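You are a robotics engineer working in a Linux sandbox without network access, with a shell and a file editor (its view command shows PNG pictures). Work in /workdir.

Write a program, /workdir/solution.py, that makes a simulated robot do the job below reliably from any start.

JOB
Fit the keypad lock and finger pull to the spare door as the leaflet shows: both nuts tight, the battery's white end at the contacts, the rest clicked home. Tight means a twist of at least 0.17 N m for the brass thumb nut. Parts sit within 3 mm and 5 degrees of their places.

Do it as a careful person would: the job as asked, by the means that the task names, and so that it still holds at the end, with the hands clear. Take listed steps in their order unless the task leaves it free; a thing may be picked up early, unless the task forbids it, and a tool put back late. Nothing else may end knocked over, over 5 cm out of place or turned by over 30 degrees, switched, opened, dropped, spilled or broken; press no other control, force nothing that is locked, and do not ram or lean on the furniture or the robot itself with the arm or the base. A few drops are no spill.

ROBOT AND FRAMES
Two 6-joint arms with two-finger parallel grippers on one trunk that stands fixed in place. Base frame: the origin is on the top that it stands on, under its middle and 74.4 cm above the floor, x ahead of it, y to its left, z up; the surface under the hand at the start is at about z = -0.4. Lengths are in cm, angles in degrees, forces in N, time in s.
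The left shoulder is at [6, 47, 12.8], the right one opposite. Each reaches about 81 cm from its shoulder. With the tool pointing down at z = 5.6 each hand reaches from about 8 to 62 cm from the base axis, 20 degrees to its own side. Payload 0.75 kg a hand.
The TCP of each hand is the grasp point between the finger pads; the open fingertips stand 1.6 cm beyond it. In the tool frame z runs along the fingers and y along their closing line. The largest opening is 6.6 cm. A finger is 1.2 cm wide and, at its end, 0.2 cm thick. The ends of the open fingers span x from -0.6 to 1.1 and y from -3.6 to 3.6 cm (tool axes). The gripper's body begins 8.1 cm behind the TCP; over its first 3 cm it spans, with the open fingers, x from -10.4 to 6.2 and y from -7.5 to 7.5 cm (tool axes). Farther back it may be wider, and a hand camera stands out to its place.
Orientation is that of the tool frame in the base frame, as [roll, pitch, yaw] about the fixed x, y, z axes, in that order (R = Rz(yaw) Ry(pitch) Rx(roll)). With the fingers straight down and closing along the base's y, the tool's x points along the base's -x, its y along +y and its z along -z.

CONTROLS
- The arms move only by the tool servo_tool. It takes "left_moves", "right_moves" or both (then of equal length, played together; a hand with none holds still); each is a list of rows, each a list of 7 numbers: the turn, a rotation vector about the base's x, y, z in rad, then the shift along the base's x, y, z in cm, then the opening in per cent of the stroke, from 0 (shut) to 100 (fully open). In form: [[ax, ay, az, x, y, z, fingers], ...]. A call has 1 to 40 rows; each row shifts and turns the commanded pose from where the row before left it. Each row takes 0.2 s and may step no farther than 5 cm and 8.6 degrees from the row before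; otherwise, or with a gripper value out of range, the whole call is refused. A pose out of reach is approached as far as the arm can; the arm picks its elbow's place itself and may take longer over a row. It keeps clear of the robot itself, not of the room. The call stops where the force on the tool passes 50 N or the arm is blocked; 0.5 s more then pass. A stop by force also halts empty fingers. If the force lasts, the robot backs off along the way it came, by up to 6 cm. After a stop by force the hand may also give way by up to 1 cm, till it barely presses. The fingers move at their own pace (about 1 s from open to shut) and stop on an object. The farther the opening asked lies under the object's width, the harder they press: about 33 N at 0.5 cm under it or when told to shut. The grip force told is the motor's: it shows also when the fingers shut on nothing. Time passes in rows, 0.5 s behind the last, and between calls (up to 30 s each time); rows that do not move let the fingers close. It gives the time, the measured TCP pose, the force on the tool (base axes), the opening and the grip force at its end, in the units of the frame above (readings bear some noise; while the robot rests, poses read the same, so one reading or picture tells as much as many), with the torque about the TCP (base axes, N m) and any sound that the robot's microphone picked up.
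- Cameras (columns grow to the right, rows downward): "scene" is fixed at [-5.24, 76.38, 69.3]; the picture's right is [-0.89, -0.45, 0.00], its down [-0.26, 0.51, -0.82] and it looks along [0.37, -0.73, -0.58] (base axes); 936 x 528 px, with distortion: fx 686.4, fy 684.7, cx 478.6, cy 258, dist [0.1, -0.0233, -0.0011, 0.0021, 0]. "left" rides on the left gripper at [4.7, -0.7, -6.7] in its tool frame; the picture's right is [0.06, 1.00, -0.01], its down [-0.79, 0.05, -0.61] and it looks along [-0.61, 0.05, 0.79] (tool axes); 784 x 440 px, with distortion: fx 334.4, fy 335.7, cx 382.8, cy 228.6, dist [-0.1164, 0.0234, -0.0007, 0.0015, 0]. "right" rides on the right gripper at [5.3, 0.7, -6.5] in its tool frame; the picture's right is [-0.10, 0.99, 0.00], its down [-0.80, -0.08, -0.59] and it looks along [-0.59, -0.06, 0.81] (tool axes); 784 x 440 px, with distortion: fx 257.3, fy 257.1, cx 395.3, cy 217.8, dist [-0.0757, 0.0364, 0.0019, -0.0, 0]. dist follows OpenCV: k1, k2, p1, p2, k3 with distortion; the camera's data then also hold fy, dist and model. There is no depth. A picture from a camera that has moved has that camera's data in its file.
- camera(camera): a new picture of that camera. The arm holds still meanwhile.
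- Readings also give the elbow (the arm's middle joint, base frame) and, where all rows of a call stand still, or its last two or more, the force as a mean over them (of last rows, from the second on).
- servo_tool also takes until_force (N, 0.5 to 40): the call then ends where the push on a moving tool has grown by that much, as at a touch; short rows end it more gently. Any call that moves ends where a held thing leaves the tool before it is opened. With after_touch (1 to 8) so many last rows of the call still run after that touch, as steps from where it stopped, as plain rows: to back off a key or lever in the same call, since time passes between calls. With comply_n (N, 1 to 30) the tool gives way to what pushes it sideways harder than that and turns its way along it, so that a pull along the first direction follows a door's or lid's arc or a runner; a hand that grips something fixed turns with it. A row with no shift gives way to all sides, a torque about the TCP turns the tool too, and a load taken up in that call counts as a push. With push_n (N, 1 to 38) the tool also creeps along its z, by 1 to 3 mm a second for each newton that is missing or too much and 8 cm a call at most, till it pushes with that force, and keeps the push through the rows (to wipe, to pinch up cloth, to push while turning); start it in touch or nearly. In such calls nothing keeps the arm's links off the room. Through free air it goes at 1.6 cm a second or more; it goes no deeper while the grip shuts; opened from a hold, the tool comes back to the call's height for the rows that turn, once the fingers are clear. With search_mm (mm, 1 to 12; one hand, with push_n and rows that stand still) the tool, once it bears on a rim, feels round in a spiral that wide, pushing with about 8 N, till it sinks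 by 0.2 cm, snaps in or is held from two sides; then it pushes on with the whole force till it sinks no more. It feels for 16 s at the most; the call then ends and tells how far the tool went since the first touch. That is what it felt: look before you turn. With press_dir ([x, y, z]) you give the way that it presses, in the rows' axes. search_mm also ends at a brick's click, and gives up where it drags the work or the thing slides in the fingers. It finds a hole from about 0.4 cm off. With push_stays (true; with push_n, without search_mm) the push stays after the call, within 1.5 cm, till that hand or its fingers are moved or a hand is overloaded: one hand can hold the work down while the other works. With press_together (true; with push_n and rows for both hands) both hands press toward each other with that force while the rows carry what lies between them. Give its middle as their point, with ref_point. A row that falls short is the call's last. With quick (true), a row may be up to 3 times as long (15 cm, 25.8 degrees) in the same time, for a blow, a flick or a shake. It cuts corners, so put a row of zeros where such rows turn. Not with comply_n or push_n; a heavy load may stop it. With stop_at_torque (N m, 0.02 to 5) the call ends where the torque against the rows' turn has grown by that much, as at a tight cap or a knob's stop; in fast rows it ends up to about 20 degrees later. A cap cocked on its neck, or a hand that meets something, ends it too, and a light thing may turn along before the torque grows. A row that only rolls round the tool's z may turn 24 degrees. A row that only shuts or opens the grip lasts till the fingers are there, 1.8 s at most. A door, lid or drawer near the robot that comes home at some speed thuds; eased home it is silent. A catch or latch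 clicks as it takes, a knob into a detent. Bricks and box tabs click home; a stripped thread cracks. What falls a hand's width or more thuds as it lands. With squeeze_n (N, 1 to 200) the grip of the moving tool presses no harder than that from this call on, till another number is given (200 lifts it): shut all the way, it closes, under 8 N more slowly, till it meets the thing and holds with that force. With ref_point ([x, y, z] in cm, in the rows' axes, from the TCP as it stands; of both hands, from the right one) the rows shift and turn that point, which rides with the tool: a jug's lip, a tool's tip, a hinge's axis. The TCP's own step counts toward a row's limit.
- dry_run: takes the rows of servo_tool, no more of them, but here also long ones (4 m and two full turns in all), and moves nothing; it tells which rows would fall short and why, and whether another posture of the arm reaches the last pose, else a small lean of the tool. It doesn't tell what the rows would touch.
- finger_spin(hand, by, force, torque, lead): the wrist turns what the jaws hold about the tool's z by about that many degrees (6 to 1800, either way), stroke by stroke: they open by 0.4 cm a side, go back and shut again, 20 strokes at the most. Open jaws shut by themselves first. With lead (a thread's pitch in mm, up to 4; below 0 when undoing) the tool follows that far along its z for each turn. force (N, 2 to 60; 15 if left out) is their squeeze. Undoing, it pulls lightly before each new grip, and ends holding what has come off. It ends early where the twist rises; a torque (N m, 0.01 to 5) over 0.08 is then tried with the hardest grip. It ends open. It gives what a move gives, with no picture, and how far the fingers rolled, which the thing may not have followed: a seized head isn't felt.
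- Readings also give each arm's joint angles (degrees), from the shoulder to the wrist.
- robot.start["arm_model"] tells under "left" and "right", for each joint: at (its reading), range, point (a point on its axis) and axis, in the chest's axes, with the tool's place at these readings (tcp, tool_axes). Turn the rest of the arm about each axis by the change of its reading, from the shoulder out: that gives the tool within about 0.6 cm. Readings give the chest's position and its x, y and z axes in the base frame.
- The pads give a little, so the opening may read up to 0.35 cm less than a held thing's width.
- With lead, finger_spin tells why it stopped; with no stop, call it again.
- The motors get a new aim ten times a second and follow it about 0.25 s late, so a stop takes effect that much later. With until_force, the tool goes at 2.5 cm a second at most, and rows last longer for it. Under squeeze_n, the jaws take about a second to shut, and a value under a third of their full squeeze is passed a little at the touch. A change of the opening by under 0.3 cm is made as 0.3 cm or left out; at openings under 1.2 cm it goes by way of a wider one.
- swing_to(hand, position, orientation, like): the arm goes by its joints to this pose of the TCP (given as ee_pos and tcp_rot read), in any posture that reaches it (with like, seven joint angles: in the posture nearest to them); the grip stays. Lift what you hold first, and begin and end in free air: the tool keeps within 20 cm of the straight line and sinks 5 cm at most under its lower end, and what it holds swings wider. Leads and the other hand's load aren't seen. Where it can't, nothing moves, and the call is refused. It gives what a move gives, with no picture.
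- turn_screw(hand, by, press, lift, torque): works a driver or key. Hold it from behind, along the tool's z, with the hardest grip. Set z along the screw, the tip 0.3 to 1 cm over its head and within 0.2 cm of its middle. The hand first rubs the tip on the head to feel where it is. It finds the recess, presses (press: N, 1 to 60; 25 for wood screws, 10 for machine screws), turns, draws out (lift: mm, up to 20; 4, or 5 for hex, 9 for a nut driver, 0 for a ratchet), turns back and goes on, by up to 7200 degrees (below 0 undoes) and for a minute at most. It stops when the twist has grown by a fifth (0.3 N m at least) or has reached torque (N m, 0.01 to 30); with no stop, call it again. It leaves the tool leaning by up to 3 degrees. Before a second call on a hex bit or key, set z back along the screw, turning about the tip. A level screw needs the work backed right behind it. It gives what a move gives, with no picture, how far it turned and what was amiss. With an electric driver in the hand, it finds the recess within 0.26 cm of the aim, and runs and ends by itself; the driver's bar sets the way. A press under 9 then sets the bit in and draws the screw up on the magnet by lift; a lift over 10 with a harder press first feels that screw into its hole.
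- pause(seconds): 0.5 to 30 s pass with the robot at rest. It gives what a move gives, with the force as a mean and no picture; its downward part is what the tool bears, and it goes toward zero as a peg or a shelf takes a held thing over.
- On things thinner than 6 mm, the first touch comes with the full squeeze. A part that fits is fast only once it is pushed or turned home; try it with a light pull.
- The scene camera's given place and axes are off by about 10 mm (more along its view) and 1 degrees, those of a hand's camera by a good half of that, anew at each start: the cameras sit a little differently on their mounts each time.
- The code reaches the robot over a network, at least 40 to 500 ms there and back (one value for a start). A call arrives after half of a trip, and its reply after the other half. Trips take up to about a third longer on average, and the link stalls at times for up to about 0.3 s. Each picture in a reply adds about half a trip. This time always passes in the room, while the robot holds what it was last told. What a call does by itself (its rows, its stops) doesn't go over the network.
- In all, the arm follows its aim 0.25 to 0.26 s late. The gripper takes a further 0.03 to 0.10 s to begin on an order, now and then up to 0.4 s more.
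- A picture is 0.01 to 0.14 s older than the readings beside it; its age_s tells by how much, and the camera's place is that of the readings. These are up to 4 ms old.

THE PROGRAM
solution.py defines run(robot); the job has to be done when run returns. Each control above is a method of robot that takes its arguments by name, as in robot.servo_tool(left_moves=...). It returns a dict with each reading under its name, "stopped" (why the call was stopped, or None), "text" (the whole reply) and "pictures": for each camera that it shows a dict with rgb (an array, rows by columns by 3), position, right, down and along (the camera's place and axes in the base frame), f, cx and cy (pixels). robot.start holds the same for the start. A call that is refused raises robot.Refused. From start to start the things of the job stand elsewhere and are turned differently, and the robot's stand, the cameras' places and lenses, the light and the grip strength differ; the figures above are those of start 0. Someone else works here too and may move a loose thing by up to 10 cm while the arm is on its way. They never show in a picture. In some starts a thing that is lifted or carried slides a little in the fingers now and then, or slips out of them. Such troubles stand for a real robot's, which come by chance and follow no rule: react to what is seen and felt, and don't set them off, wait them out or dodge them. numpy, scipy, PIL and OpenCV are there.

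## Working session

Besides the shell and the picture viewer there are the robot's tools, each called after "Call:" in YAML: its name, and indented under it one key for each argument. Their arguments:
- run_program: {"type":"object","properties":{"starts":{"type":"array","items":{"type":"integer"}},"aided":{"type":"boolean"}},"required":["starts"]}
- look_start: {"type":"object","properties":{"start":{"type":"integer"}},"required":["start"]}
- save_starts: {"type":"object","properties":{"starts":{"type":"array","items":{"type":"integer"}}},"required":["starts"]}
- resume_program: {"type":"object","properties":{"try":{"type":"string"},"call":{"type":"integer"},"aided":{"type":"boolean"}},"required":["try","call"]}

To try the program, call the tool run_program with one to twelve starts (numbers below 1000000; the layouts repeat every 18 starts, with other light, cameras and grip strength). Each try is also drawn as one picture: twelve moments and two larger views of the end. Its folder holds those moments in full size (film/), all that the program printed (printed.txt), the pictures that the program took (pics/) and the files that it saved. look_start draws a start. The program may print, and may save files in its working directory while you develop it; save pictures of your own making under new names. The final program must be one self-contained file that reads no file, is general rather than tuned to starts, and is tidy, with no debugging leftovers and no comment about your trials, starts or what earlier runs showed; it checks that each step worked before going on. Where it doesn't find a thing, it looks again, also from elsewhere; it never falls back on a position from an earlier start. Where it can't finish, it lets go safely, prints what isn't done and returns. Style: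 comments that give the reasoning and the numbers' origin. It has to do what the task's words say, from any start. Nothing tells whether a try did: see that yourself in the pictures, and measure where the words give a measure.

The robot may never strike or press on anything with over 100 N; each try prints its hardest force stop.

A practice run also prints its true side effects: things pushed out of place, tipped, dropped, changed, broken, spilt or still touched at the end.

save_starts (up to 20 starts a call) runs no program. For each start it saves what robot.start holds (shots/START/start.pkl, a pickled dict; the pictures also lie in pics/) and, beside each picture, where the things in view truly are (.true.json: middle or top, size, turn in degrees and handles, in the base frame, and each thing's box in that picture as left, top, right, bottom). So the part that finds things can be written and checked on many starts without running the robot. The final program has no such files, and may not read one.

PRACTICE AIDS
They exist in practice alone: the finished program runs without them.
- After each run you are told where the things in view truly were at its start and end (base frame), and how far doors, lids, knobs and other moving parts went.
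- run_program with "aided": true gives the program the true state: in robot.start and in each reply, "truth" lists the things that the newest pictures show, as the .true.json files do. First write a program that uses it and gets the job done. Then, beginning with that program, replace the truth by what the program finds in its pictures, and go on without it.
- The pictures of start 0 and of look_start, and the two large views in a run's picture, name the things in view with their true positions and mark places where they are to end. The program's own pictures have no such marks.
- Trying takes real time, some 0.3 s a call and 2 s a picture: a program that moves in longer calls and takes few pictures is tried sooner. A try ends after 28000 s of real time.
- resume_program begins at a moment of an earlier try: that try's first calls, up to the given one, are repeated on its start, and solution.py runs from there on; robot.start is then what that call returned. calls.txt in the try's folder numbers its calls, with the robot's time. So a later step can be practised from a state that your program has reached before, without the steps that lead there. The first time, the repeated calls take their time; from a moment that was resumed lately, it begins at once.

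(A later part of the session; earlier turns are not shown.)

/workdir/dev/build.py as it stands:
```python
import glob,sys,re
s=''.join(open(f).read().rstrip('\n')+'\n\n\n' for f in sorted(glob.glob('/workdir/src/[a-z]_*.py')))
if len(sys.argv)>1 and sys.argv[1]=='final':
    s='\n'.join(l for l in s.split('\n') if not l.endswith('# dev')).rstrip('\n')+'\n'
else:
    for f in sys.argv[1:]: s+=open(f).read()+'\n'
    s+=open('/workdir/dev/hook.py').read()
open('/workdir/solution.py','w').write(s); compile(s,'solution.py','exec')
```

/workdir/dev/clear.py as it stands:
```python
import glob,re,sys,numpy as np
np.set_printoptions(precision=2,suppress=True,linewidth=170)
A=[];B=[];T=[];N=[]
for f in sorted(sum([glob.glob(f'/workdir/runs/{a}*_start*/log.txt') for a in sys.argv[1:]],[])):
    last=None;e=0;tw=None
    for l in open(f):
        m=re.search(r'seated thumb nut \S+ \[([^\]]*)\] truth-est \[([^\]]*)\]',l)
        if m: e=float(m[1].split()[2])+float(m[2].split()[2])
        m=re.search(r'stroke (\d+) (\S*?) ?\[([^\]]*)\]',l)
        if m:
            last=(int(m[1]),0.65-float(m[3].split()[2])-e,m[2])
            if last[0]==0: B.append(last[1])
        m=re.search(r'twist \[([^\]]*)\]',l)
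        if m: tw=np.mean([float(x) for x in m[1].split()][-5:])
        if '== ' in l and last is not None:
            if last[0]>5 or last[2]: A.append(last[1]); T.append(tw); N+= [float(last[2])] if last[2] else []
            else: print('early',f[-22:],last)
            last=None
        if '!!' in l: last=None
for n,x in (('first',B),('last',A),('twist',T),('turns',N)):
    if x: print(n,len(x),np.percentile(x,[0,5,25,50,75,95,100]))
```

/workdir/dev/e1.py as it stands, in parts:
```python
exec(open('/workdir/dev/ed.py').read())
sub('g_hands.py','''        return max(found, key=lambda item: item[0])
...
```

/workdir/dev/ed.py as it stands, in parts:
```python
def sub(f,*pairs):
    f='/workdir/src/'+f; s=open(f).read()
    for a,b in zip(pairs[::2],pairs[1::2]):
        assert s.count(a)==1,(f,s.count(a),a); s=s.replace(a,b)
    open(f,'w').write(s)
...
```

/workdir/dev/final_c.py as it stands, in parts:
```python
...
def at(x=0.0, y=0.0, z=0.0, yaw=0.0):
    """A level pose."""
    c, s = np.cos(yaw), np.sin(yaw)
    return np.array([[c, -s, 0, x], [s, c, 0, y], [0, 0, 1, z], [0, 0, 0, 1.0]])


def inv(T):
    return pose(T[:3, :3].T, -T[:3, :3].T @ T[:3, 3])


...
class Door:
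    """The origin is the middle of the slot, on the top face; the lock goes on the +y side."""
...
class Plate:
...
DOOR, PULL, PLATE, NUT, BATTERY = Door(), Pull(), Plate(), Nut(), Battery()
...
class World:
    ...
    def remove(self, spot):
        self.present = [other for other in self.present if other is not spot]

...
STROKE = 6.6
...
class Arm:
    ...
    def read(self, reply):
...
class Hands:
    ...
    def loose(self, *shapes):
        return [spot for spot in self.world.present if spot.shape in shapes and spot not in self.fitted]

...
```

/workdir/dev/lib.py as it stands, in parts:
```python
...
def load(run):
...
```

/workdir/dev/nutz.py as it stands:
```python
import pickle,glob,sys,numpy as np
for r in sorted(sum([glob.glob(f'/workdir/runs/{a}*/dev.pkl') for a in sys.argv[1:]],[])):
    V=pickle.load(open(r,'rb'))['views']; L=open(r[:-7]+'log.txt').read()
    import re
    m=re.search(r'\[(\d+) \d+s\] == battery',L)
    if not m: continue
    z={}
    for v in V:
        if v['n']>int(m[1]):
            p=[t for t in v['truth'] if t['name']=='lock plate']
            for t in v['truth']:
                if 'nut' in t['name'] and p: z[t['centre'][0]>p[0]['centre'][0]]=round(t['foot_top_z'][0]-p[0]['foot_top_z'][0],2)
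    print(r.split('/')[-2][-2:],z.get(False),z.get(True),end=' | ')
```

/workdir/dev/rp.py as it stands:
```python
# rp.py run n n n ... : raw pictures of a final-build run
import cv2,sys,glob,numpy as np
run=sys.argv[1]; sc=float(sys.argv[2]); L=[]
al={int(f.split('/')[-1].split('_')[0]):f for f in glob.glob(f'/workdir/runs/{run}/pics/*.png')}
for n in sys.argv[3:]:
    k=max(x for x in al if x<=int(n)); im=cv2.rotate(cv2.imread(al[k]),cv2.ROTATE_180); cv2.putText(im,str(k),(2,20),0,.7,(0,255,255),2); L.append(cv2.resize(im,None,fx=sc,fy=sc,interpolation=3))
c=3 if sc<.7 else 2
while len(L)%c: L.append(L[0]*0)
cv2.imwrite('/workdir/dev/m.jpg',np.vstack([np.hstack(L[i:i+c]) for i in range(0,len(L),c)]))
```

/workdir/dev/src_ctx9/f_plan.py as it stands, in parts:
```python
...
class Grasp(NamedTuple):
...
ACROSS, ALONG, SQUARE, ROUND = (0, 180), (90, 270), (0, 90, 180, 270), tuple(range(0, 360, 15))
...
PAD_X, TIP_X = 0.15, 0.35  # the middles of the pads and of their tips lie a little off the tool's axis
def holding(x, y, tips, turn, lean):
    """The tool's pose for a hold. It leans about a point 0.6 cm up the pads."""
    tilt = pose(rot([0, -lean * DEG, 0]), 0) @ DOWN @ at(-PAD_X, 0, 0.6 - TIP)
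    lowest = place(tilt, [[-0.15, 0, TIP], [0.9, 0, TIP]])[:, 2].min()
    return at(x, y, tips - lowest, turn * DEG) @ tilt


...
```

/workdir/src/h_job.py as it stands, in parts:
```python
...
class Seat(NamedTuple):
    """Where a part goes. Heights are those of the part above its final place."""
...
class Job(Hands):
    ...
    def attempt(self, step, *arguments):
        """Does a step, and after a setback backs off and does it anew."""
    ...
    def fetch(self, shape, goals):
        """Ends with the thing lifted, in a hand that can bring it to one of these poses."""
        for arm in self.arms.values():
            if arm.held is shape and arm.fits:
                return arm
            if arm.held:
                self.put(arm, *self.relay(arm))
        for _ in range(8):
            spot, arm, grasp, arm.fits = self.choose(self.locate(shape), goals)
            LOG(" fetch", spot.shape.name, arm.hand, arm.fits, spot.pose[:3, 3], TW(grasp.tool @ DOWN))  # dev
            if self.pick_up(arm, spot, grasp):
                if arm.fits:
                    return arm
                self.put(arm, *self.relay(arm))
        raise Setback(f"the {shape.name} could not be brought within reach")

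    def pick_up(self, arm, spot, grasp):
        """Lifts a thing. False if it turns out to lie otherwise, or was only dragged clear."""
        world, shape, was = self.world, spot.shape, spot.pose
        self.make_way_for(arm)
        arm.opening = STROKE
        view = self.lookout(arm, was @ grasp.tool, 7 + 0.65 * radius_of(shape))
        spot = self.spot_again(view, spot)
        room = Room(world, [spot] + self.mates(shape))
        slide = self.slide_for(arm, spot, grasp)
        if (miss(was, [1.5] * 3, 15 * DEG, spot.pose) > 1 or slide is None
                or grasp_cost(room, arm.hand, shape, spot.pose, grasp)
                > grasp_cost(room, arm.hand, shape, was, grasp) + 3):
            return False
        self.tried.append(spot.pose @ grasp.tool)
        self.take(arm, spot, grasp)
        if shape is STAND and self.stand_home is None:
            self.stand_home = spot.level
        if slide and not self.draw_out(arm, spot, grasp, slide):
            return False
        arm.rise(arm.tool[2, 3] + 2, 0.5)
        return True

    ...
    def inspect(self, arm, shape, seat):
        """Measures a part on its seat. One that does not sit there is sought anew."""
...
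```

```bash
cd /workdir; python dev/clear.py 055; python dev/nutz.py 055; echo; for d in runs/055*; do echo ${d: -3} $(grep -c twist $d/log.txt); done | tr '\n' ';'; python dev/build.py final
```

```text
first 16 [0.1  0.2  0.3  0.43 0.54 0.68 0.74]
last 16 [0.35 0.37 0.42 0.52 0.55 0.72 0.72]
twist 16 [0.22 0.22 0.23 0.26 0.28 0.3  0.31]
turns 16 [5.46 5.78 6.05 6.06 6.09 6.84 7.29]
17 1.0 1.0 | 21 1.0 1.0 | 22 1.0 1.0 | 23 1.0 1.0 | 25 1.0 1.0 | 26 1.0 1.0 | 27 1.0 1.0 | 60 1.0 1.0 | 
117 2;121 4;122 2;123 2;125 3;126 2;127 2;t60 3;
```

```bash
cd /workdir; cp solution.py dev/final_c.py; sed -n '/== battery/,$p' runs/055_start122/log.txt | grep "SLIP\|search\|found\|fetch" | sed 's/  */ /g; s/\b0\././g' | cut -c1-140 | head -8; for s in 60 117 123; do grep -A1 "passed its limit\|force on the tool" runs/055_start$s/log.txt | sed 's/  */ /g; s/\b0\././g' | cut -c1-110; done; python - <<'EOF'
import pickle
V=pickle.load(open('runs/055_start122/dev.pkl','rb'))['views']
print(V[-1]['n'],[t for t in V[-1]['truth'] if 'battery' in t['name'] or 'plate' in t['name']])
EOF
python dev/rp.py 055_start122 0.55 $(ls runs/055_start122/pics/*.png | xargs -n1 basename | cut -d_ -f1 | sort -n | tail -3)
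```

```text
[717 1313s] fetch battery right False [ 26.9 -26.9 -.17] [-.35 . 2.28] r[ . . 180.]
[741 1356s] SLIP battery 2.55 .00 [ 28.39 -10.5 6.66]
[756 1377s] search battery [ 28.39 -10.5 3.69] [(66, 41), (50, 90), (48, 81), (43, 81), (42, 12), (30, 19)]
[768 1401s] search battery [ 26.67 -18.27 4.63] [(66, 91), (62, 180), (61, 0), (57, 0), (56, 13), (55, 94)]
[792 1449s] search battery [ 26.98 -20.67 1.51] [(93, 180), (83, 0), (82, 0), (51, 104), (42, 51), (39, 90)]
[792 1449s] found [ 27.24 -20.69 1.52] truth-est [-.94 -6.51 5.08] yaw 15.5 tilt 2
[807 1480s] search battery [ 27.24 -20.69 -.18] [(92, 180), (83, 0), (82, 0), (53, 36), (52, 90), (52, 56)]
[807 1480s] found [ 27.27 -20.34 1.52] truth-est [-.97 -6.86 5.08] yaw -164.3 tilt 2
[818 1560s] > servo_tool {} stopped in row 4 (right hand): the force on the tool passed its limit at 50 N (the
[818 1560s] pushed [ 4.21 11.31 47.33] False
[649 1230s] > servo_tool {} stopped in row 4 (right hand): the force on the tool passed its limit at 50 N (the
[649 1230s] pushed [ 4.23 10.18 47.35] False
[875 1514s] > servo_tool {} stopped in row 4 (left hand): the force on the tool passed its limit at 50 N (the 
[875 1514s] pushed [ 2.16 -2.21 45.84] False
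942 []
```

View /workdir/dev/m.jpg

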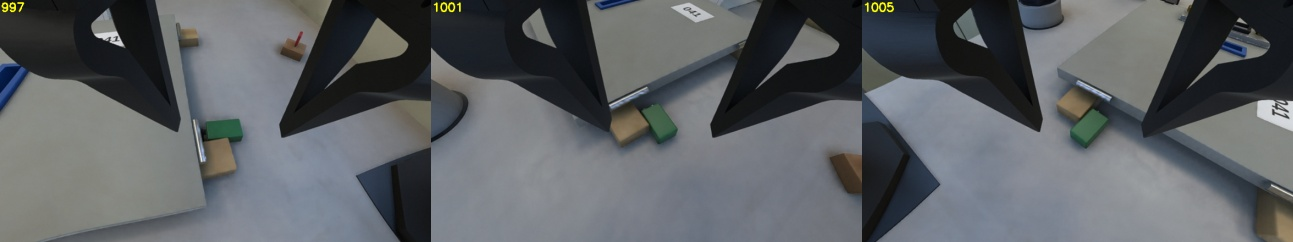

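```bash
cd /workdir; sed -n 76,178p src/f_plan.py
```

```text
           + [(x, 0, 5.6, 0.1, ACROSS, 4 + abs(x) / 2) for x in (0, -4, 4, -7, 7)],
    NUT: [(0, 0, 2.5, 0.45, ROUND, 0), (0, 0, 2.5, 0.9, ROUND, 4), (0, 0, 0, 0.95, ROUND[::3], 13)],
    BATTERY: [(-0.2, 0, 2.6, 0.7, ACROSS, 0), (-0.2, 0, 4.6, 0.4, ALONG, 4)]
             + [(x, 0, 2.6, 0.4, ACROSS, 3 + abs(x)) for x in (-1.1, 0.7, -1.8, 1.5)]
             + [(x, 0, 0, 1.3, ROUND[::3], 18 + abs(x)) for x in (-0.2, -1.6, 1.3)],
    COVER: [(0, 0, 5.6, 1.2, ACROSS, 0), (Plate.SPINDLE_X, 0, 0, 2.3, ROUND[::3], 13)]
           + [(x, 0, 5.6, 1.2, ACROSS, 5 + abs(x) / 3) for x in (-3, 3, -7, 7)],
    KNOB: [(0, 0, 3.2, 0.9, ROUND[1::2], 0), (0, 0, 3.2, 1.7, ROUND[1::2], 4),
           (0, 0, 0, 2.05, ROUND[::3], 25)],
    KEY: [(0, 0, 2.4, 2.1, ALONG, 0)],
    STAND: [(0, 0, 4.4, 0.4, SQUARE, 0)],
}
PAD_X, TIP_X = 0.15, 0.35  # the middles of the pads and of their tips lie a little off the tool's axis


def holding(x, y, tips, turn, lean):
    """The tool's pose for a hold. It leans about a point 0.6 cm up the pads."""
    tilt = pose(rot([0, -lean * DEG, 0]), 0) @ DOWN @ at(-PAD_X, 0, 0.6 - TIP)
    lowest = place(tilt, [[-0.15, 0, TIP], [0.9, 0, TIP]])[:, 2].min()
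    return at(x, y, tips - lowest, turn * DEG) @ tilt


@lru_cache
def upright_grasps(shape):
    """Leaning the tool lengthens its reach and clears edges; a narrow opening gets into corners."""
    most = 12 if shape is KEY else 24  # the lean with which a part can still be pressed home
    return [Grasp(holding(x, y, tips, turn, lean) @ at(0 if width else PAD_X - TIP_X), width,
                  min(width + spare, STROKE) if width else 0,
                  cost < MOVE_ONLY and abs(lean) <= most, cost + abs(lean) / 5 + narrow**2)
            for x, y, width, tips, turns, cost in HOLDS[shape] for turn in turns
            for lean in (0, 12, -12, 24, -24, 36) for narrow, spare in enumerate((1.6, 0.9, 0.5))
            if width or narrow == 0 <= lean]


def grasps(shape, T):
    """The grasps of a thing at T.

    One that has fallen over is taken at a slant toward its foot: the hand then turns it up by
    leaning the other way. A plain hold from above only serves to move it where there is room.
    """
    if tilt_of(T) < FALLEN:
        return upright_grasps(shape)
    foot = -T[:2, 2] if tilt_of(T) < 135 * DEG else T[:2, 1]
    turns = (0,) if tilt_of(T) < 135 * DEG else ALONG if radius_of(shape) > 4 else SQUARE
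    points = shape_points(shape)
    if shape in (KEY, PLATE):  # by the bow, and by the plate proper
        points = points[(points[:, 2] >= 1.5) == (shape is KEY)]
    out = []
    for frame in (at(yaw=np.arctan2(foot[1], foot[0]) + turn * DEG) for turn in turns):
        body = place(inv(frame) @ T, points)
        size = np.ptp(body, axis=0)
        x, y, z = body.min(0) + size / 2
        if size[1] < STROKE - 0.5:
            width, tips = size[1], z - min(0.8, size[2] / 2 + 0.1)
            ways = ((0, 40, 0), (0, 33, 2), (180, -33, 2), (0, 0, 12), (180, 0, 12))
        else:
            width, tips, ways = size[0], z + size[2] / 2 - 1.5, ((90, 0, 0), (270, 0, 0))
        out += [Grasp(inv(T) @ frame @ holding(x, y, tips, turn, lean), width,
                      min(width + spare, STROKE), shape is KEY and lean != 0, cost + (spare < 1))
                for turn, lean, cost in ways for spare in (1.6, 0.8) if width < STROKE]
    return out


def righted(shape, grip, most):
    """How a held thing can be set down: as nearly upright as the hand's body and this turn allow."""
    hanging = DOWN @ grip
    axis = unit(np.cross(hanging[:3, 2], UP))
    for turn in np.linspace(min(tilt_of(hanging), most), 0, 20):
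        lying = resting(shape, rot(axis * turn) @ hanging[:3, :3])
        if place(lying @ inv(grip), BODY_POINTS)[:, 2].min() > 1:
            break
    return lying


def strain(hand, tool):
    """How awkward a pose is for an arm; infinite where there is no room for a run-up to it."""
    q = inverse(hand, tool)
    spare = np.array([5, 8, 16, 60, 125, 8]) * DEG  # also keeps elbow and wrist from stretching
    if q is None or any(q < JOINT_LOW + spare) or any(q > JOINT_HIGH - 6 * DEG):
        return np.inf
    links = np.linspace(SHOULDER[hand], place(tool, [0, 0, -HAND]), 12)
    if norm(links[:, :2]).min() < 13 or tool[0, 3] < NEAR_END:  # the arm would brush the mast
        return np.inf
    return (q[5] / 2)**2 + q[3]**2 + max(0, 40 - q[2] / DEG) / 8


def off_floor(points, floor):
    """The points, with those near the surface raised, so that it does not count as in the way."""
    return np.c_[points[:, :2], np.maximum(points[:, 2], floor + 0.75)]


def grasp_cost(room, hand, shape, T, grasp):
    """The cost of this grasp on a thing at T; infinite without reach or room for it."""
    tool = T @ grasp.tool
    cost = grasp.cost + max(strain(hand, tool), strain(hand, tool @ at(z=-3)))
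    if cost == np.inf:
        return cost
    fingers = off_floor(place(tool, hand_points(grasp.opening)), underside(shape, T))
    gap = min(room.gap(fingers), room.gap(place(tool, BODY_POINTS)) - 0.7)
    cost += 2 * room.trespass(fingers) + 20 * max(0, 1.2 - length_left(hand, tool @ at(z=-3)))
    # As a last resort a finger's sloping back may slide down an edge: the joints give that much.
    return cost + 6 * max(0, 0.7 - gap) + 40 * max(0, 0.15 - gap) if gap > -0.35 else np.inf
```

```bash
cd /workdir; cat > /tmp/e.py <<'EOF'
exec(open('/workdir/dev/ed.py').read())
sub('f_plan.py','''                for turn, lean, cost in ways for spare in (1.6, 0.8) if width < STROKE]
    return out
''','''                for turn, lean, cost in ways for spare in (1.6, 0.8) if width < STROKE]
    # Out of a corner it is dragged by shut fingertips, aimed 0.45 cm under its top so that they bear.
    drags = [(holding(x, y, z + size[2] / 2 - 0.45, turn, lean) @ at(PAD_X - TIP_X), 30 + lean / 5)
             for turn in ROUND[::3] for lean in (0, 24)]
    return out + [Grasp(inv(T) @ frame @ tool, 0, 0, False, cost) for tool, cost in drags]
''')
EOF
python /tmp/e.py; cat > dev/onlybat.py <<'EOF'
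def _a(self):
    self.attempt(self.survey)
    for s in self.loose(BATTERY, NUT, PULL, PLATE): self.world.remove(s)
    door=self.world.door
    plate=self.inspect(self.arms['left'],PLATE,Seat(door, at(0, Door.LOCK_Y), Door.STUD_TOP, Door.STUD_TOP))
    self.world.lost[BATTERY]=at(27,-20.5,1)
    yield self.attempt(self.fit,BATTERY, Seat(plate, at(Plate.FRAME_X, 0, Plate.TOP), 0.6, 0.7, thumb=(0, 0, 1.75)))
Job.assemble=_a
EOF
python dev/build.py dev/onlybat.py
```

```text
(no output)
```

Call:
resume_program:
  try: "055_start122"
  call: 949
  aided: true

```text
start 122: the program ran to its end; ended at 2331 s after 414 calls; force stops 0; side effects: none; picture: runs/056_start122/film.png
truly, at the start (base frame, cm): lock plate middle [37.9, 25.7, 2.1], turned 152.0 degrees; blue finger pull middle [37.7, -27.4, 0.9], turned -32.0 degrees; brass thumb nut middle [29.7, -38.5, 0.6], turned -154.0 degrees; brass thumb nut middle [16.1, -27.0, 0.6], turned 180.0 degrees; green block battery middle [26.6, -26.9, 0.8], turned -171.0 degrees; keypad cover middle [17.0, 33.3, 1.5], turned 95.0 degrees; silver lock knob middle [47.5, 25.4, 1.2], turned -78.0 degrees; red master key middle [42.8, -40.7, 2.6], turned 46.0 degrees; key stand middle [42.8, -40.7, 0.8], turned -134.0 degrees; keypad lock leaflet middle [69.3, 18.9, 13.7], turned -91.0 degrees
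truly, at the end (base frame, cm): lock plate middle [37.8, 14.0, 5.9], turned -92.0 degrees; blue finger pull middle [37.5, 6.6, 3.2], turned 88.0 degrees; brass thumb nut middle [31.1, 14.3, 5.4], turned -157.0 degrees; brass thumb nut middle [44.3, 13.9, 5.4], turned 179.0 degrees; green block battery middle [39.6, 13.9, 5.6], turned -92.0 degrees; keypad cover middle [17.0, 33.3, 1.5], turned 95.0 degrees; silver lock knob middle [47.5, 25.4, 1.2], turned -78.0 degrees; red master key middle [42.8, -40.7, 2.6], turned 46.0 degrees; key stand middle [42.8, -40.7, 0.8], turned -134.0 degrees
Trying again: the battery could not be brought within reach.
Trying again: the battery could not be brought within reach.
Trying again: the battery could not be brought within reach.
Not done: lock plate, near nut, far nut, battery, keypad cover, knob, key, key stand back in its place.
```

```bash
cd /workdir; python dev/build.py final; sed -n '/== battery/,$p' runs/056_start122/log.txt | grep "SLIP\|search\|fetch\|slid\|!!\|put\|heard\|seated" | sed 's/  */ /g; s/\b0\././g' | cut -c1-120 | head -24
```

```text
[86 1955s] search battery [ 27. -20.5 -.04] [(96, 180), (83, 0), (82, 0), (57, 90), (57, 50), (53, 31)]
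[87 1955s] fetch battery right False [ 27.25 -20.26 1.65] [ .17 -. -1.13] r[180. . -.]
[107 1987s] slid 2.50 [-.61 1.12 .02] r[-.1 -.6 -.9] [-9.8 -1.5 18.2]
[112 1992s] fetch battery right False [ 28.72 -20.16 1.43] [-.69 -. -.14] r[169.1 -. -61.6]
[117 1995s] fetch battery right False [ 28.69 -20.48 1.4 ] [ .34 -. -.14] r[ -. 140. -.]
[122 1998s] fetch battery right False [ 28.75 -20.12 1.39] [-.69 -. -.14] r[169.1 -. -61.6]
[127 2001s] fetch battery right False [ 28.72 -20.46 1.39] [ .34 -. -.14] r[ -. 140. -.]
[132 2004s] fetch battery right False [ 28.77 -20.11 1.38] [-.69 -. -.14] r[169.1 -. -61.6]
[137 2007s] fetch battery right False [ 28.75 -20.44 1.38] [ .34 -. -.14] r[ -. 140. -.]
[142 2010s] fetch battery right False [ 28.79 -20.07 1.38] [-.69 -. -.14] r[169.1 -. -61.6]
[146 2014s] !! the battery could not be brought within reach
[150 2019s] fetch battery right False [ 28.74 -20.46 1.38] [ .34 -. -.14] r[ -. 140. -.]
[155 2022s] fetch battery right False [ 28.75 -20.13 1.36] [-.69 -. -.14] r[169.1 -. -61.6]
[160 2025s] fetch battery right False [ 28.72 -20.46 1.36] [ .34 -. -.14] r[ -. 140. -.]
[165 2028s] fetch battery right False [ 28.76 -20.13 1.36] [-.69 -. -.14] r[169.1 -. -61.6]
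[170 2031s] fetch battery right False [ 28.71 -20.45 1.36] [ .34 -. -.14] r[ -. 140. -.]
[175 2034s] fetch battery right False [ 28.76 -20.12 1.36] [-.69 -. -.14] r[169.1 -. -61.6]
[180 2037s] fetch battery right False [ 28.73 -20.48 1.36] [ .34 -. -.14] r[ -. 140. -.]
[185 2041s] fetch battery right False [ 28.78 -20.09 1.36] [-.69 -. -.14] r[169.1 -. -61.6]
[189 2044s] !! the battery could not be brought within reach
[193 2049s] fetch battery right False [ 28.74 -20.46 1.36] [ .34 -. -.14] r[ -. 140. -.]
[198 2052s] fetch battery right False [ 28.75 -20.13 1.36] [-.69 -. -.14] r[169.1 . -61.6]
[203 2055s] fetch battery right False [ 28.72 -20.46 1.36] [ .34 . -.14] r[ -. 140. .]
[208 2058s] fetch battery right False [ 28.78 -20.13 1.36] [-.69 . -.14] r[169.1 . -61.6]
```

```bash
cd /workdir; cat > /tmp/e.py <<'EOF'
exec(open('/workdir/dev/ed.py').read())
sub('h_job.py','''        for _ in range(8):
            spot, arm, grasp, arm.fits''','''        for slack in range(3, 27, 3):  # it grows, or two views could each speak for the other's grasp
            spot, arm, grasp, arm.fits''',
'if self.pick_up(arm, spot, grasp):','if self.pick_up(arm, spot, grasp, slack):',
'''    def pick_up(self, arm, spot, grasp):
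        """Lifts a thing. False if it turns out to lie otherwise, or was only dragged clear."""
''','''    def pick_up(self, arm, spot, grasp, slack):
        """Lifts a thing. False if it turns out to lie otherwise, or was only dragged clear.

        After the closer look, the grasp may cost more than was reckoned by up to slack.
        """
''',
'was, grasp) + 3):','was, grasp) + slack):')
EOF
python /tmp/e.py; python dev/build.py final; awk 'length>105' solution.py; grep -n "LOG\|TRUTH\|# dev\|open(\|_D\." solution.py; python -c "import solution"; cp solution.py dev/final_d.py; wc -l solution.py
```

```text
2302 solution.py
```

Call:
run_program:
  starts: [139,140,141,142,143,144,145,146,147]

```text
start 139: the program ran to its end; ended at 2635 s after 1387 calls; force stops 0; side effects: none; picture: runs/057_start139/film.png
truly, at the start (base frame, cm): lock plate middle [35.0, 24.1, 1.6], turned 22.0 degrees; blue finger pull middle [40.4, -38.3, 0.4], turned 22.0 degrees; brass thumb nut middle [20.2, -19.4, 0.1], turned 154.0 degrees; brass thumb nut middle [35.5, -31.2, 0.1], turned 25.0 degrees; green block battery middle [36.2, -22.7, 0.2], turned 166.0 degrees; keypad cover middle [43.2, 44.0, 0.9], turned -147.0 degrees; silver lock knob middle [53.6, 23.1, 0.6], turned -125.0 degrees; red master key middle [26.8, -40.6, 2.0], turned 72.0 degrees; key stand middle [26.8, -40.6, 0.3], turned -108.0 degrees; keypad lock leaflet middle [72.2, 10.0, 13.3], turned -99.0 degrees
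truly, at the end (base frame, cm): lock plate middle [41.2, 10.5, 5.4], turned -97.0 degrees; blue finger pull middle [40.2, 3.0, 2.7], turned -97.0 degrees; brass thumb nut middle [20.8, -18.6, 0.1], turned 155.0 degrees; brass thumb nut middle [35.5, -31.2, 0.1], turned 25.0 degrees; green block battery middle [36.2, -22.7, 0.2], turned 166.0 degrees; keypad cover middle [43.2, 44.0, 0.9], turned -147.0 degrees; silver lock knob middle [53.6, 23.1, 0.6], turned -125.0 degrees; red master key middle [26.8, -40.6, 2.0], turned 72.0 degrees; key stand middle [26.8, -40.6, 0.3], turned -108.0 degrees
Trying again: the thumb nut cannot be got from where it lies.
Trying again: the thumb nut cannot be got from where it lies.
Trying again: the thumb nut cannot be got from where it lies.
Trying again: the thumb nut cannot be got from where it lies.
Trying again: the thumb nut cannot be got from where it lies.
Trying again: the fingers did not get round the thumb nut.
Trying again: the thumb nut cannot be got from where it lies.
Trying again: the thumb nut cannot be got from where it lies.
Trying again: the thumb nut cannot be got from where it lies.
Trying again: the thumb nut cannot be got from where it lies.
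Trying again: the fingers did not get round the thumb nut.
Trying again: the thumb nut cannot be got from where it lies.
Stopping: the thumb nut cannot be got from where it lies.
Not done: near nut, far nut, battery, keypad cover, knob, key, key stand back in its place.

start 140: the program ran to its end; ended at 2182 s after 1111 calls; force stops 0; side effects: none; picture: runs/057_start140/film.png
truly, at the start (base frame, cm): lock plate middle [37.9, 25.7, 2.1], turned 152.0 degrees; blue finger pull middle [37.7, -27.4, 0.9], turned -32.0 degrees; brass thumb nut middle [29.7, -38.5, 0.6], turned -154.0 degrees; brass thumb nut middle [16.1, -27.0, 0.6], turned 180.0 degrees; green block battery middle [26.6, -26.9, 0.8], turned -171.0 degrees; keypad cover middle [17.0, 33.3, 1.5], turned 95.0 degrees; silver lock knob middle [47.5, 25.4, 1.2], turned -78.0 degrees; red master key middle [42.8, -40.7, 2.6], turned 46.0 degrees; key stand middle [42.8, -40.7, 0.8], turned -134.0 degrees; keypad lock leaflet middle [69.3, 18.9, 13.7], turned -91.0 degrees
truly, at the end (base frame, cm): lock plate middle [37.8, 14.1, 5.9], turned -92.0 degrees; blue finger pull middle [37.5, 6.6, 3.2], turned 88.0 degrees; keypad cover middle [37.8, 14.1, 5.6], turned -92.0 degrees; silver lock knob middle [34.4, 14.3, 8.4], turned -92.0 degrees; red master key middle [34.4, 14.2, 10.5], turned 89.0 degrees; key stand middle [42.8, -40.7, 0.8], turned -134.0 degrees
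The lock and the pull are fitted.

start 141: the program ran to its end; ended at 1706 s after 989 calls; force stops 0; side effects: none; picture: runs/057_start141/film.png
truly, at the start (base frame, cm): lock plate middle [45.9, 44.1, 1.5], turned 177.0 degrees; blue finger pull middle [35.6, -27.7, 0.3], turned 76.0 degrees; brass thumb nut middle [13.7, -16.3, 0.0], turned 178.0 degrees; brass thumb nut middle [48.4, 27.4, 0.0], turned 25.0 degrees; green block battery middle [33.7, -36.6, 0.2], turned -154.0 degrees; keypad cover middle [36.8, 17.3, 0.9], turned -90.0 degrees; silver lock knob middle [38.5, -40.3, 0.6], turned 146.0 degrees; red master key middle [44.2, -44.2, 2.0], turned 120.0 degrees; key stand middle [44.2, -44.2, 0.2], turned -60.0 degrees; keypad lock leaflet middle [67.3, 9.9, 12.7], turned -89.0 degrees
truly, at the end (base frame, cm): lock plate middle [38.1, 7.7, 5.3], turned -91.0 degrees; blue finger pull middle [37.9, 0.2, 2.6], turned 89.0 degrees; keypad cover middle [38.1, 7.7, 5.0], turned -91.0 degrees; silver lock knob middle [34.7, 7.8, 7.8], turned -92.0 degrees; red master key middle [34.7, 7.8, 9.9], turned 88.0 degrees; key stand middle [44.4, -44.1, 0.2], turned -60.0 degrees
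The lock and the pull are fitted.

start 142: the program ran to its end; ended at 2746 s after 1673 calls; force stops 2, the hardest at 50 N; side effects: none; picture: runs/057_start142/film.png
truly, at the start (base frame, cm): lock plate middle [39.1, 8.9, 2.0], turned -90.0 degrees; blue finger pull middle [57.4, -24.6, 0.8], turned -56.0 degrees; brass thumb nut middle [22.4, -17.3, 0.5], turned 133.0 degrees; brass thumb nut middle [23.8, -24.5, 0.5], turned -62.0 degrees; green block battery middle [49.4, 32.7, 0.7], turned 123.0 degrees; keypad cover middle [34.2, 33.5, 1.4], turned 110.0 degrees; silver lock knob middle [22.6, -35.3, 1.1], turned -129.0 degrees; red master key middle [38.7, -32.0, 2.5], turned 125.0 degrees; key stand middle [38.7, -32.0, 0.7], turned -55.0 degrees; keypad lock leaflet middle [67.0, 25.3, 12.7], turned -90.0 degrees
truly, at the end (base frame, cm): lock plate middle [39.0, 8.8, 2.0], turned -90.0 degrees; blue finger pull middle [40.0, 8.9, 4.3], turned 90.0 degrees; brass thumb nut middle [22.4, -17.3, 0.5], turned 133.0 degrees; brass thumb nut middle [23.8, -24.5, 0.5], turned -62.0 degrees; green block battery middle [49.4, 32.7, 0.7], turned 123.0 degrees; keypad cover middle [34.2, 33.5, 1.4], turned 110.0 degrees; silver lock knob middle [22.6, -35.3, 1.1], turned -129.0 degrees; red master key middle [38.7, -32.0, 2.5], turned 125.0 degrees; key stand middle [38.7, -32.0, 0.7], turned -55.0 degrees
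Trying again: the finger pull is not under the hand.
Trying again: the finger pull is no longer where it was.
Trying again: the finger pull does not go into its seat.
Trying again: the left arm was stopped: stopped in row 11 (left hand): the force on the tool passed its limit at 50 N (the readings are from after the stop); the commanded pose is now the measured one.
Trying again: the finger pull is no longer where it was.
Trying again: the finger pull does not go into its seat.
Trying again: the finger pull does not go into its seat.
Trying again: the finger pull does not go into its seat.
Trying again: the finger pull has slipped.
Trying again: the finger pull is no longer where it was.
Trying again: the finger pull is no longer where it was.
Trying again: the finger pull is no longer where it was.
Stopping: the finger pull is no longer where it was.
Not done: finger pull, lock plate, near nut, far nut, battery, keypad cover, knob, key, key stand back in its place.

start 143: the program ran to its end; ended at 1745 s after 1022 calls; force stops 0; side effects: none; picture: runs/057_start143/film.png
truly, at the start (base frame, cm): lock plate middle [20.5, 22.0, 2.2], turned -85.0 degrees; blue finger pull middle [49.2, -24.0, 1.0], turned 83.0 degrees; brass thumb nut middle [28.1, -29.1, 0.7], turned 39.0 degrees; brass thumb nut middle [21.4, -27.1, 0.7], turned -126.0 degrees; green block battery middle [33.3, 18.6, 0.9], turned -2.0 degrees; keypad cover middle [15.8, 35.2, 1.5], turned -63.0 degrees; silver lock knob middle [32.8, -25.0, 1.2], turned 148.0 degrees; red master key middle [41.8, -42.1, 2.6], turned 110.0 degrees; keypad lock leaflet middle [59.5, 28.0, 13.0], turned -75.0 degrees; key stand middle [41.8, -42.1, 0.9], turned -70.0 degrees
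truly, at the end (base frame, cm): lock plate middle [31.2, 9.6, 6.0], turned -76.0 degrees; blue finger pull middle [32.9, 2.2, 3.3], turned 104.0 degrees; keypad cover middle [31.2, 9.6, 5.6], turned -76.0 degrees; silver lock knob middle [27.9, 8.7, 8.5], turned 104.0 degrees; red master key middle [27.9, 8.7, 10.6], turned 103.0 degrees; key stand middle [41.8, -42.3, 0.9], turned -70.0 degrees; keypad lock leaflet middle [59.5, 28.0, 13.0], turned -75.0 degrees
The lock and the pull are fitted.

start 144: the program ran to its end; ended at 1778 s after 1005 calls; force stops 0; side effects: none; picture: runs/057_start144/film.png
truly, at the start (base frame, cm): lock plate middle [16.9, 31.3, 1.8], turned -61.0 degrees; blue finger pull middle [64.1, -20.5, 0.6], turned -114.0 degrees; brass thumb nut middle [43.7, -30.6, 0.3], turned -1.0 degrees; brass thumb nut middle [33.1, 27.3, 0.3], turned -107.0 degrees; green block battery middle [33.2, -35.2, 0.5], turned -122.0 degrees; keypad cover middle [2.9, 12.4, 1.2], turned 103.0 degrees; silver lock knob middle [21.4, -27.4, 0.9], turned -69.0 degrees; red master key middle [45.3, -37.5, 2.3], turned -72.0 degrees; key stand middle [45.3, -37.5, 0.5], turned -67.0 degrees
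truly, at the end (base frame, cm): lock plate middle [33.1, 8.5, 5.6], turned -76.0 degrees; blue finger pull middle [34.8, 1.2, 2.9], turned -76.0 degrees; keypad cover middle [33.1, 8.5, 5.3], turned -76.0 degrees; silver lock knob middle [29.8, 7.7, 8.1], turned -76.0 degrees; red master key middle [29.8, 7.7, 10.2], turned -76.0 degrees; key stand middle [45.4, -37.4, 0.5], turned -67.0 degrees; keypad lock leaflet middle [58.6, 32.5, 13.1], turned -75.0 degrees
Trying again: the thumb nut is not under the hand.
The lock and the pull are fitted.

start 145: the program ran to its end; ended at 1630 s after 929 calls; force stops 0; side effects: none; picture: runs/057_start145/film.png
truly, at the start (base frame, cm): lock plate middle [37.4, 15.1, 1.5], turned 105.0 degrees; blue finger pull middle [53.2, -31.8, 0.3], turned -78.0 degrees; brass thumb nut middle [9.6, -24.1, 0.0], turned 8.0 degrees; brass thumb nut middle [28.8, -26.9, 0.0], turned 20.0 degrees; green block battery middle [39.2, 26.5, 0.2], turned -137.0 degrees; keypad cover middle [8.2, 29.9, 0.9], turned 130.0 degrees; silver lock knob middle [14.4, -26.9, 0.6], turned -179.0 degrees; red master key middle [22.3, -43.3, 2.0], turned 77.0 degrees; key stand middle [22.3, -43.3, 0.2], turned -103.0 degrees; keypad lock leaflet middle [66.3, 22.7, 13.6], turned -91.0 degrees
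truly, at the end (base frame, cm): lock plate middle [36.5, 7.2, 5.3], turned -91.0 degrees; blue finger pull middle [36.3, -0.4, 2.7], turned -92.0 degrees; keypad cover middle [36.5, 7.2, 5.0], turned -91.0 degrees; silver lock knob middle [33.1, 7.2, 7.8], turned -91.0 degrees; red master key middle [33.1, 7.2, 9.9], turned 89.0 degrees; key stand middle [22.4, -43.4, 0.2], turned -104.0 degrees
The lock and the pull are fitted.

start 146: the program ran to its end; ended at 482 s after 189 calls; force stops 0; side effects: none; picture: runs/057_start146/film.png
truly, at the start (base frame, cm): lock plate middle [34.3, 3.2, 1.7], turned -45.0 degrees; blue finger pull middle [38.6, -36.8, 0.5], turned -64.0 degrees; brass thumb nut middle [6.8, -15.1, 0.2], turned -98.0 degrees; brass thumb nut middle [10.4, -22.0, 0.2], turned 147.0 degrees; green block battery middle [22.0, -36.9, 0.4], turned 81.0 degrees; keypad cover middle [36.5, 23.8, 1.1], turned -47.0 degrees; silver lock knob middle [52.6, 23.1, 0.8], turned 144.0 degrees; red master key middle [12.1, -34.8, 2.2], turned 63.0 degrees; keypad lock leaflet middle [64.9, 5.2, 13.2], turned -107.0 degrees; key stand middle [12.1, -34.8, 0.4], turned -117.0 degrees
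truly, at the end (base frame, cm): lock plate middle [34.3, 3.2, 1.7], turned -45.0 degrees; blue finger pull middle [38.6, -36.8, 0.5], turned -64.0 degrees; brass thumb nut middle [6.8, -15.1, 0.2], turned -98.0 degrees; brass thumb nut middle [10.4, -22.0, 0.2], turned 147.0 degrees; green block battery middle [22.0, -36.9, 0.4], turned 81.0 degrees; keypad cover middle [36.5, 23.8, 1.1], turned -47.0 degrees; silver lock knob middle [52.6, 23.1, 0.8], turned 144.0 degrees; red master key middle [12.1, -34.8, 2.2], turned 63.0 degrees; key stand middle [12.1, -34.8, 0.4], turned -117.0 degrees
Stopping: the lock plate was not found.
Not done: finger pull, lock plate, near nut, far nut, battery, keypad cover, knob, key, key stand back in its place.

start 147: the program ran to its end; ended at 1712 s after 1058 calls; force stops 0; side effects: none; picture: runs/057_start147/film.png
truly, at the start (base frame, cm): lock plate middle [30.3, 18.4, 1.4], turned -112.0 degrees; blue finger pull middle [36.1, -23.2, 0.2], turned 36.0 degrees; brass thumb nut middle [38.4, 29.9, -0.1], turned 31.0 degrees; brass thumb nut middle [20.6, -29.5, -0.1], turned -79.0 degrees; green block battery middle [12.3, -27.8, 0.1], turned 99.0 degrees; keypad cover middle [20.9, 30.9, 0.7], turned -100.0 degrees; silver lock knob middle [27.4, -23.2, 0.4], turned 105.0 degrees; red master key middle [22.5, -39.5, 1.8], turned 85.0 degrees; keypad lock leaflet middle [61.6, 16.9, 12.2], turned -88.0 degrees; key stand middle [22.5, -39.5, 0.1], turned -95.0 degrees
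truly, at the end (base frame, cm): lock plate middle [32.0, 12.0, 5.2], turned -90.0 degrees; blue finger pull middle [32.0, 4.6, 2.5], turned -90.0 degrees; keypad cover middle [32.0, 12.0, 4.8], turned -90.0 degrees; silver lock knob middle [28.6, 12.0, 7.7], turned 89.0 degrees; red master key middle [28.7, 12.0, 9.8], turned 89.0 degrees; key stand middle [22.2, -39.8, 0.1], turned -93.0 degrees; keypad lock leaflet middle [61.6, 16.9, 12.2], turned -88.0 degrees
Trying again: the key stand has slipped.
The lock and the pull are fitted.
```

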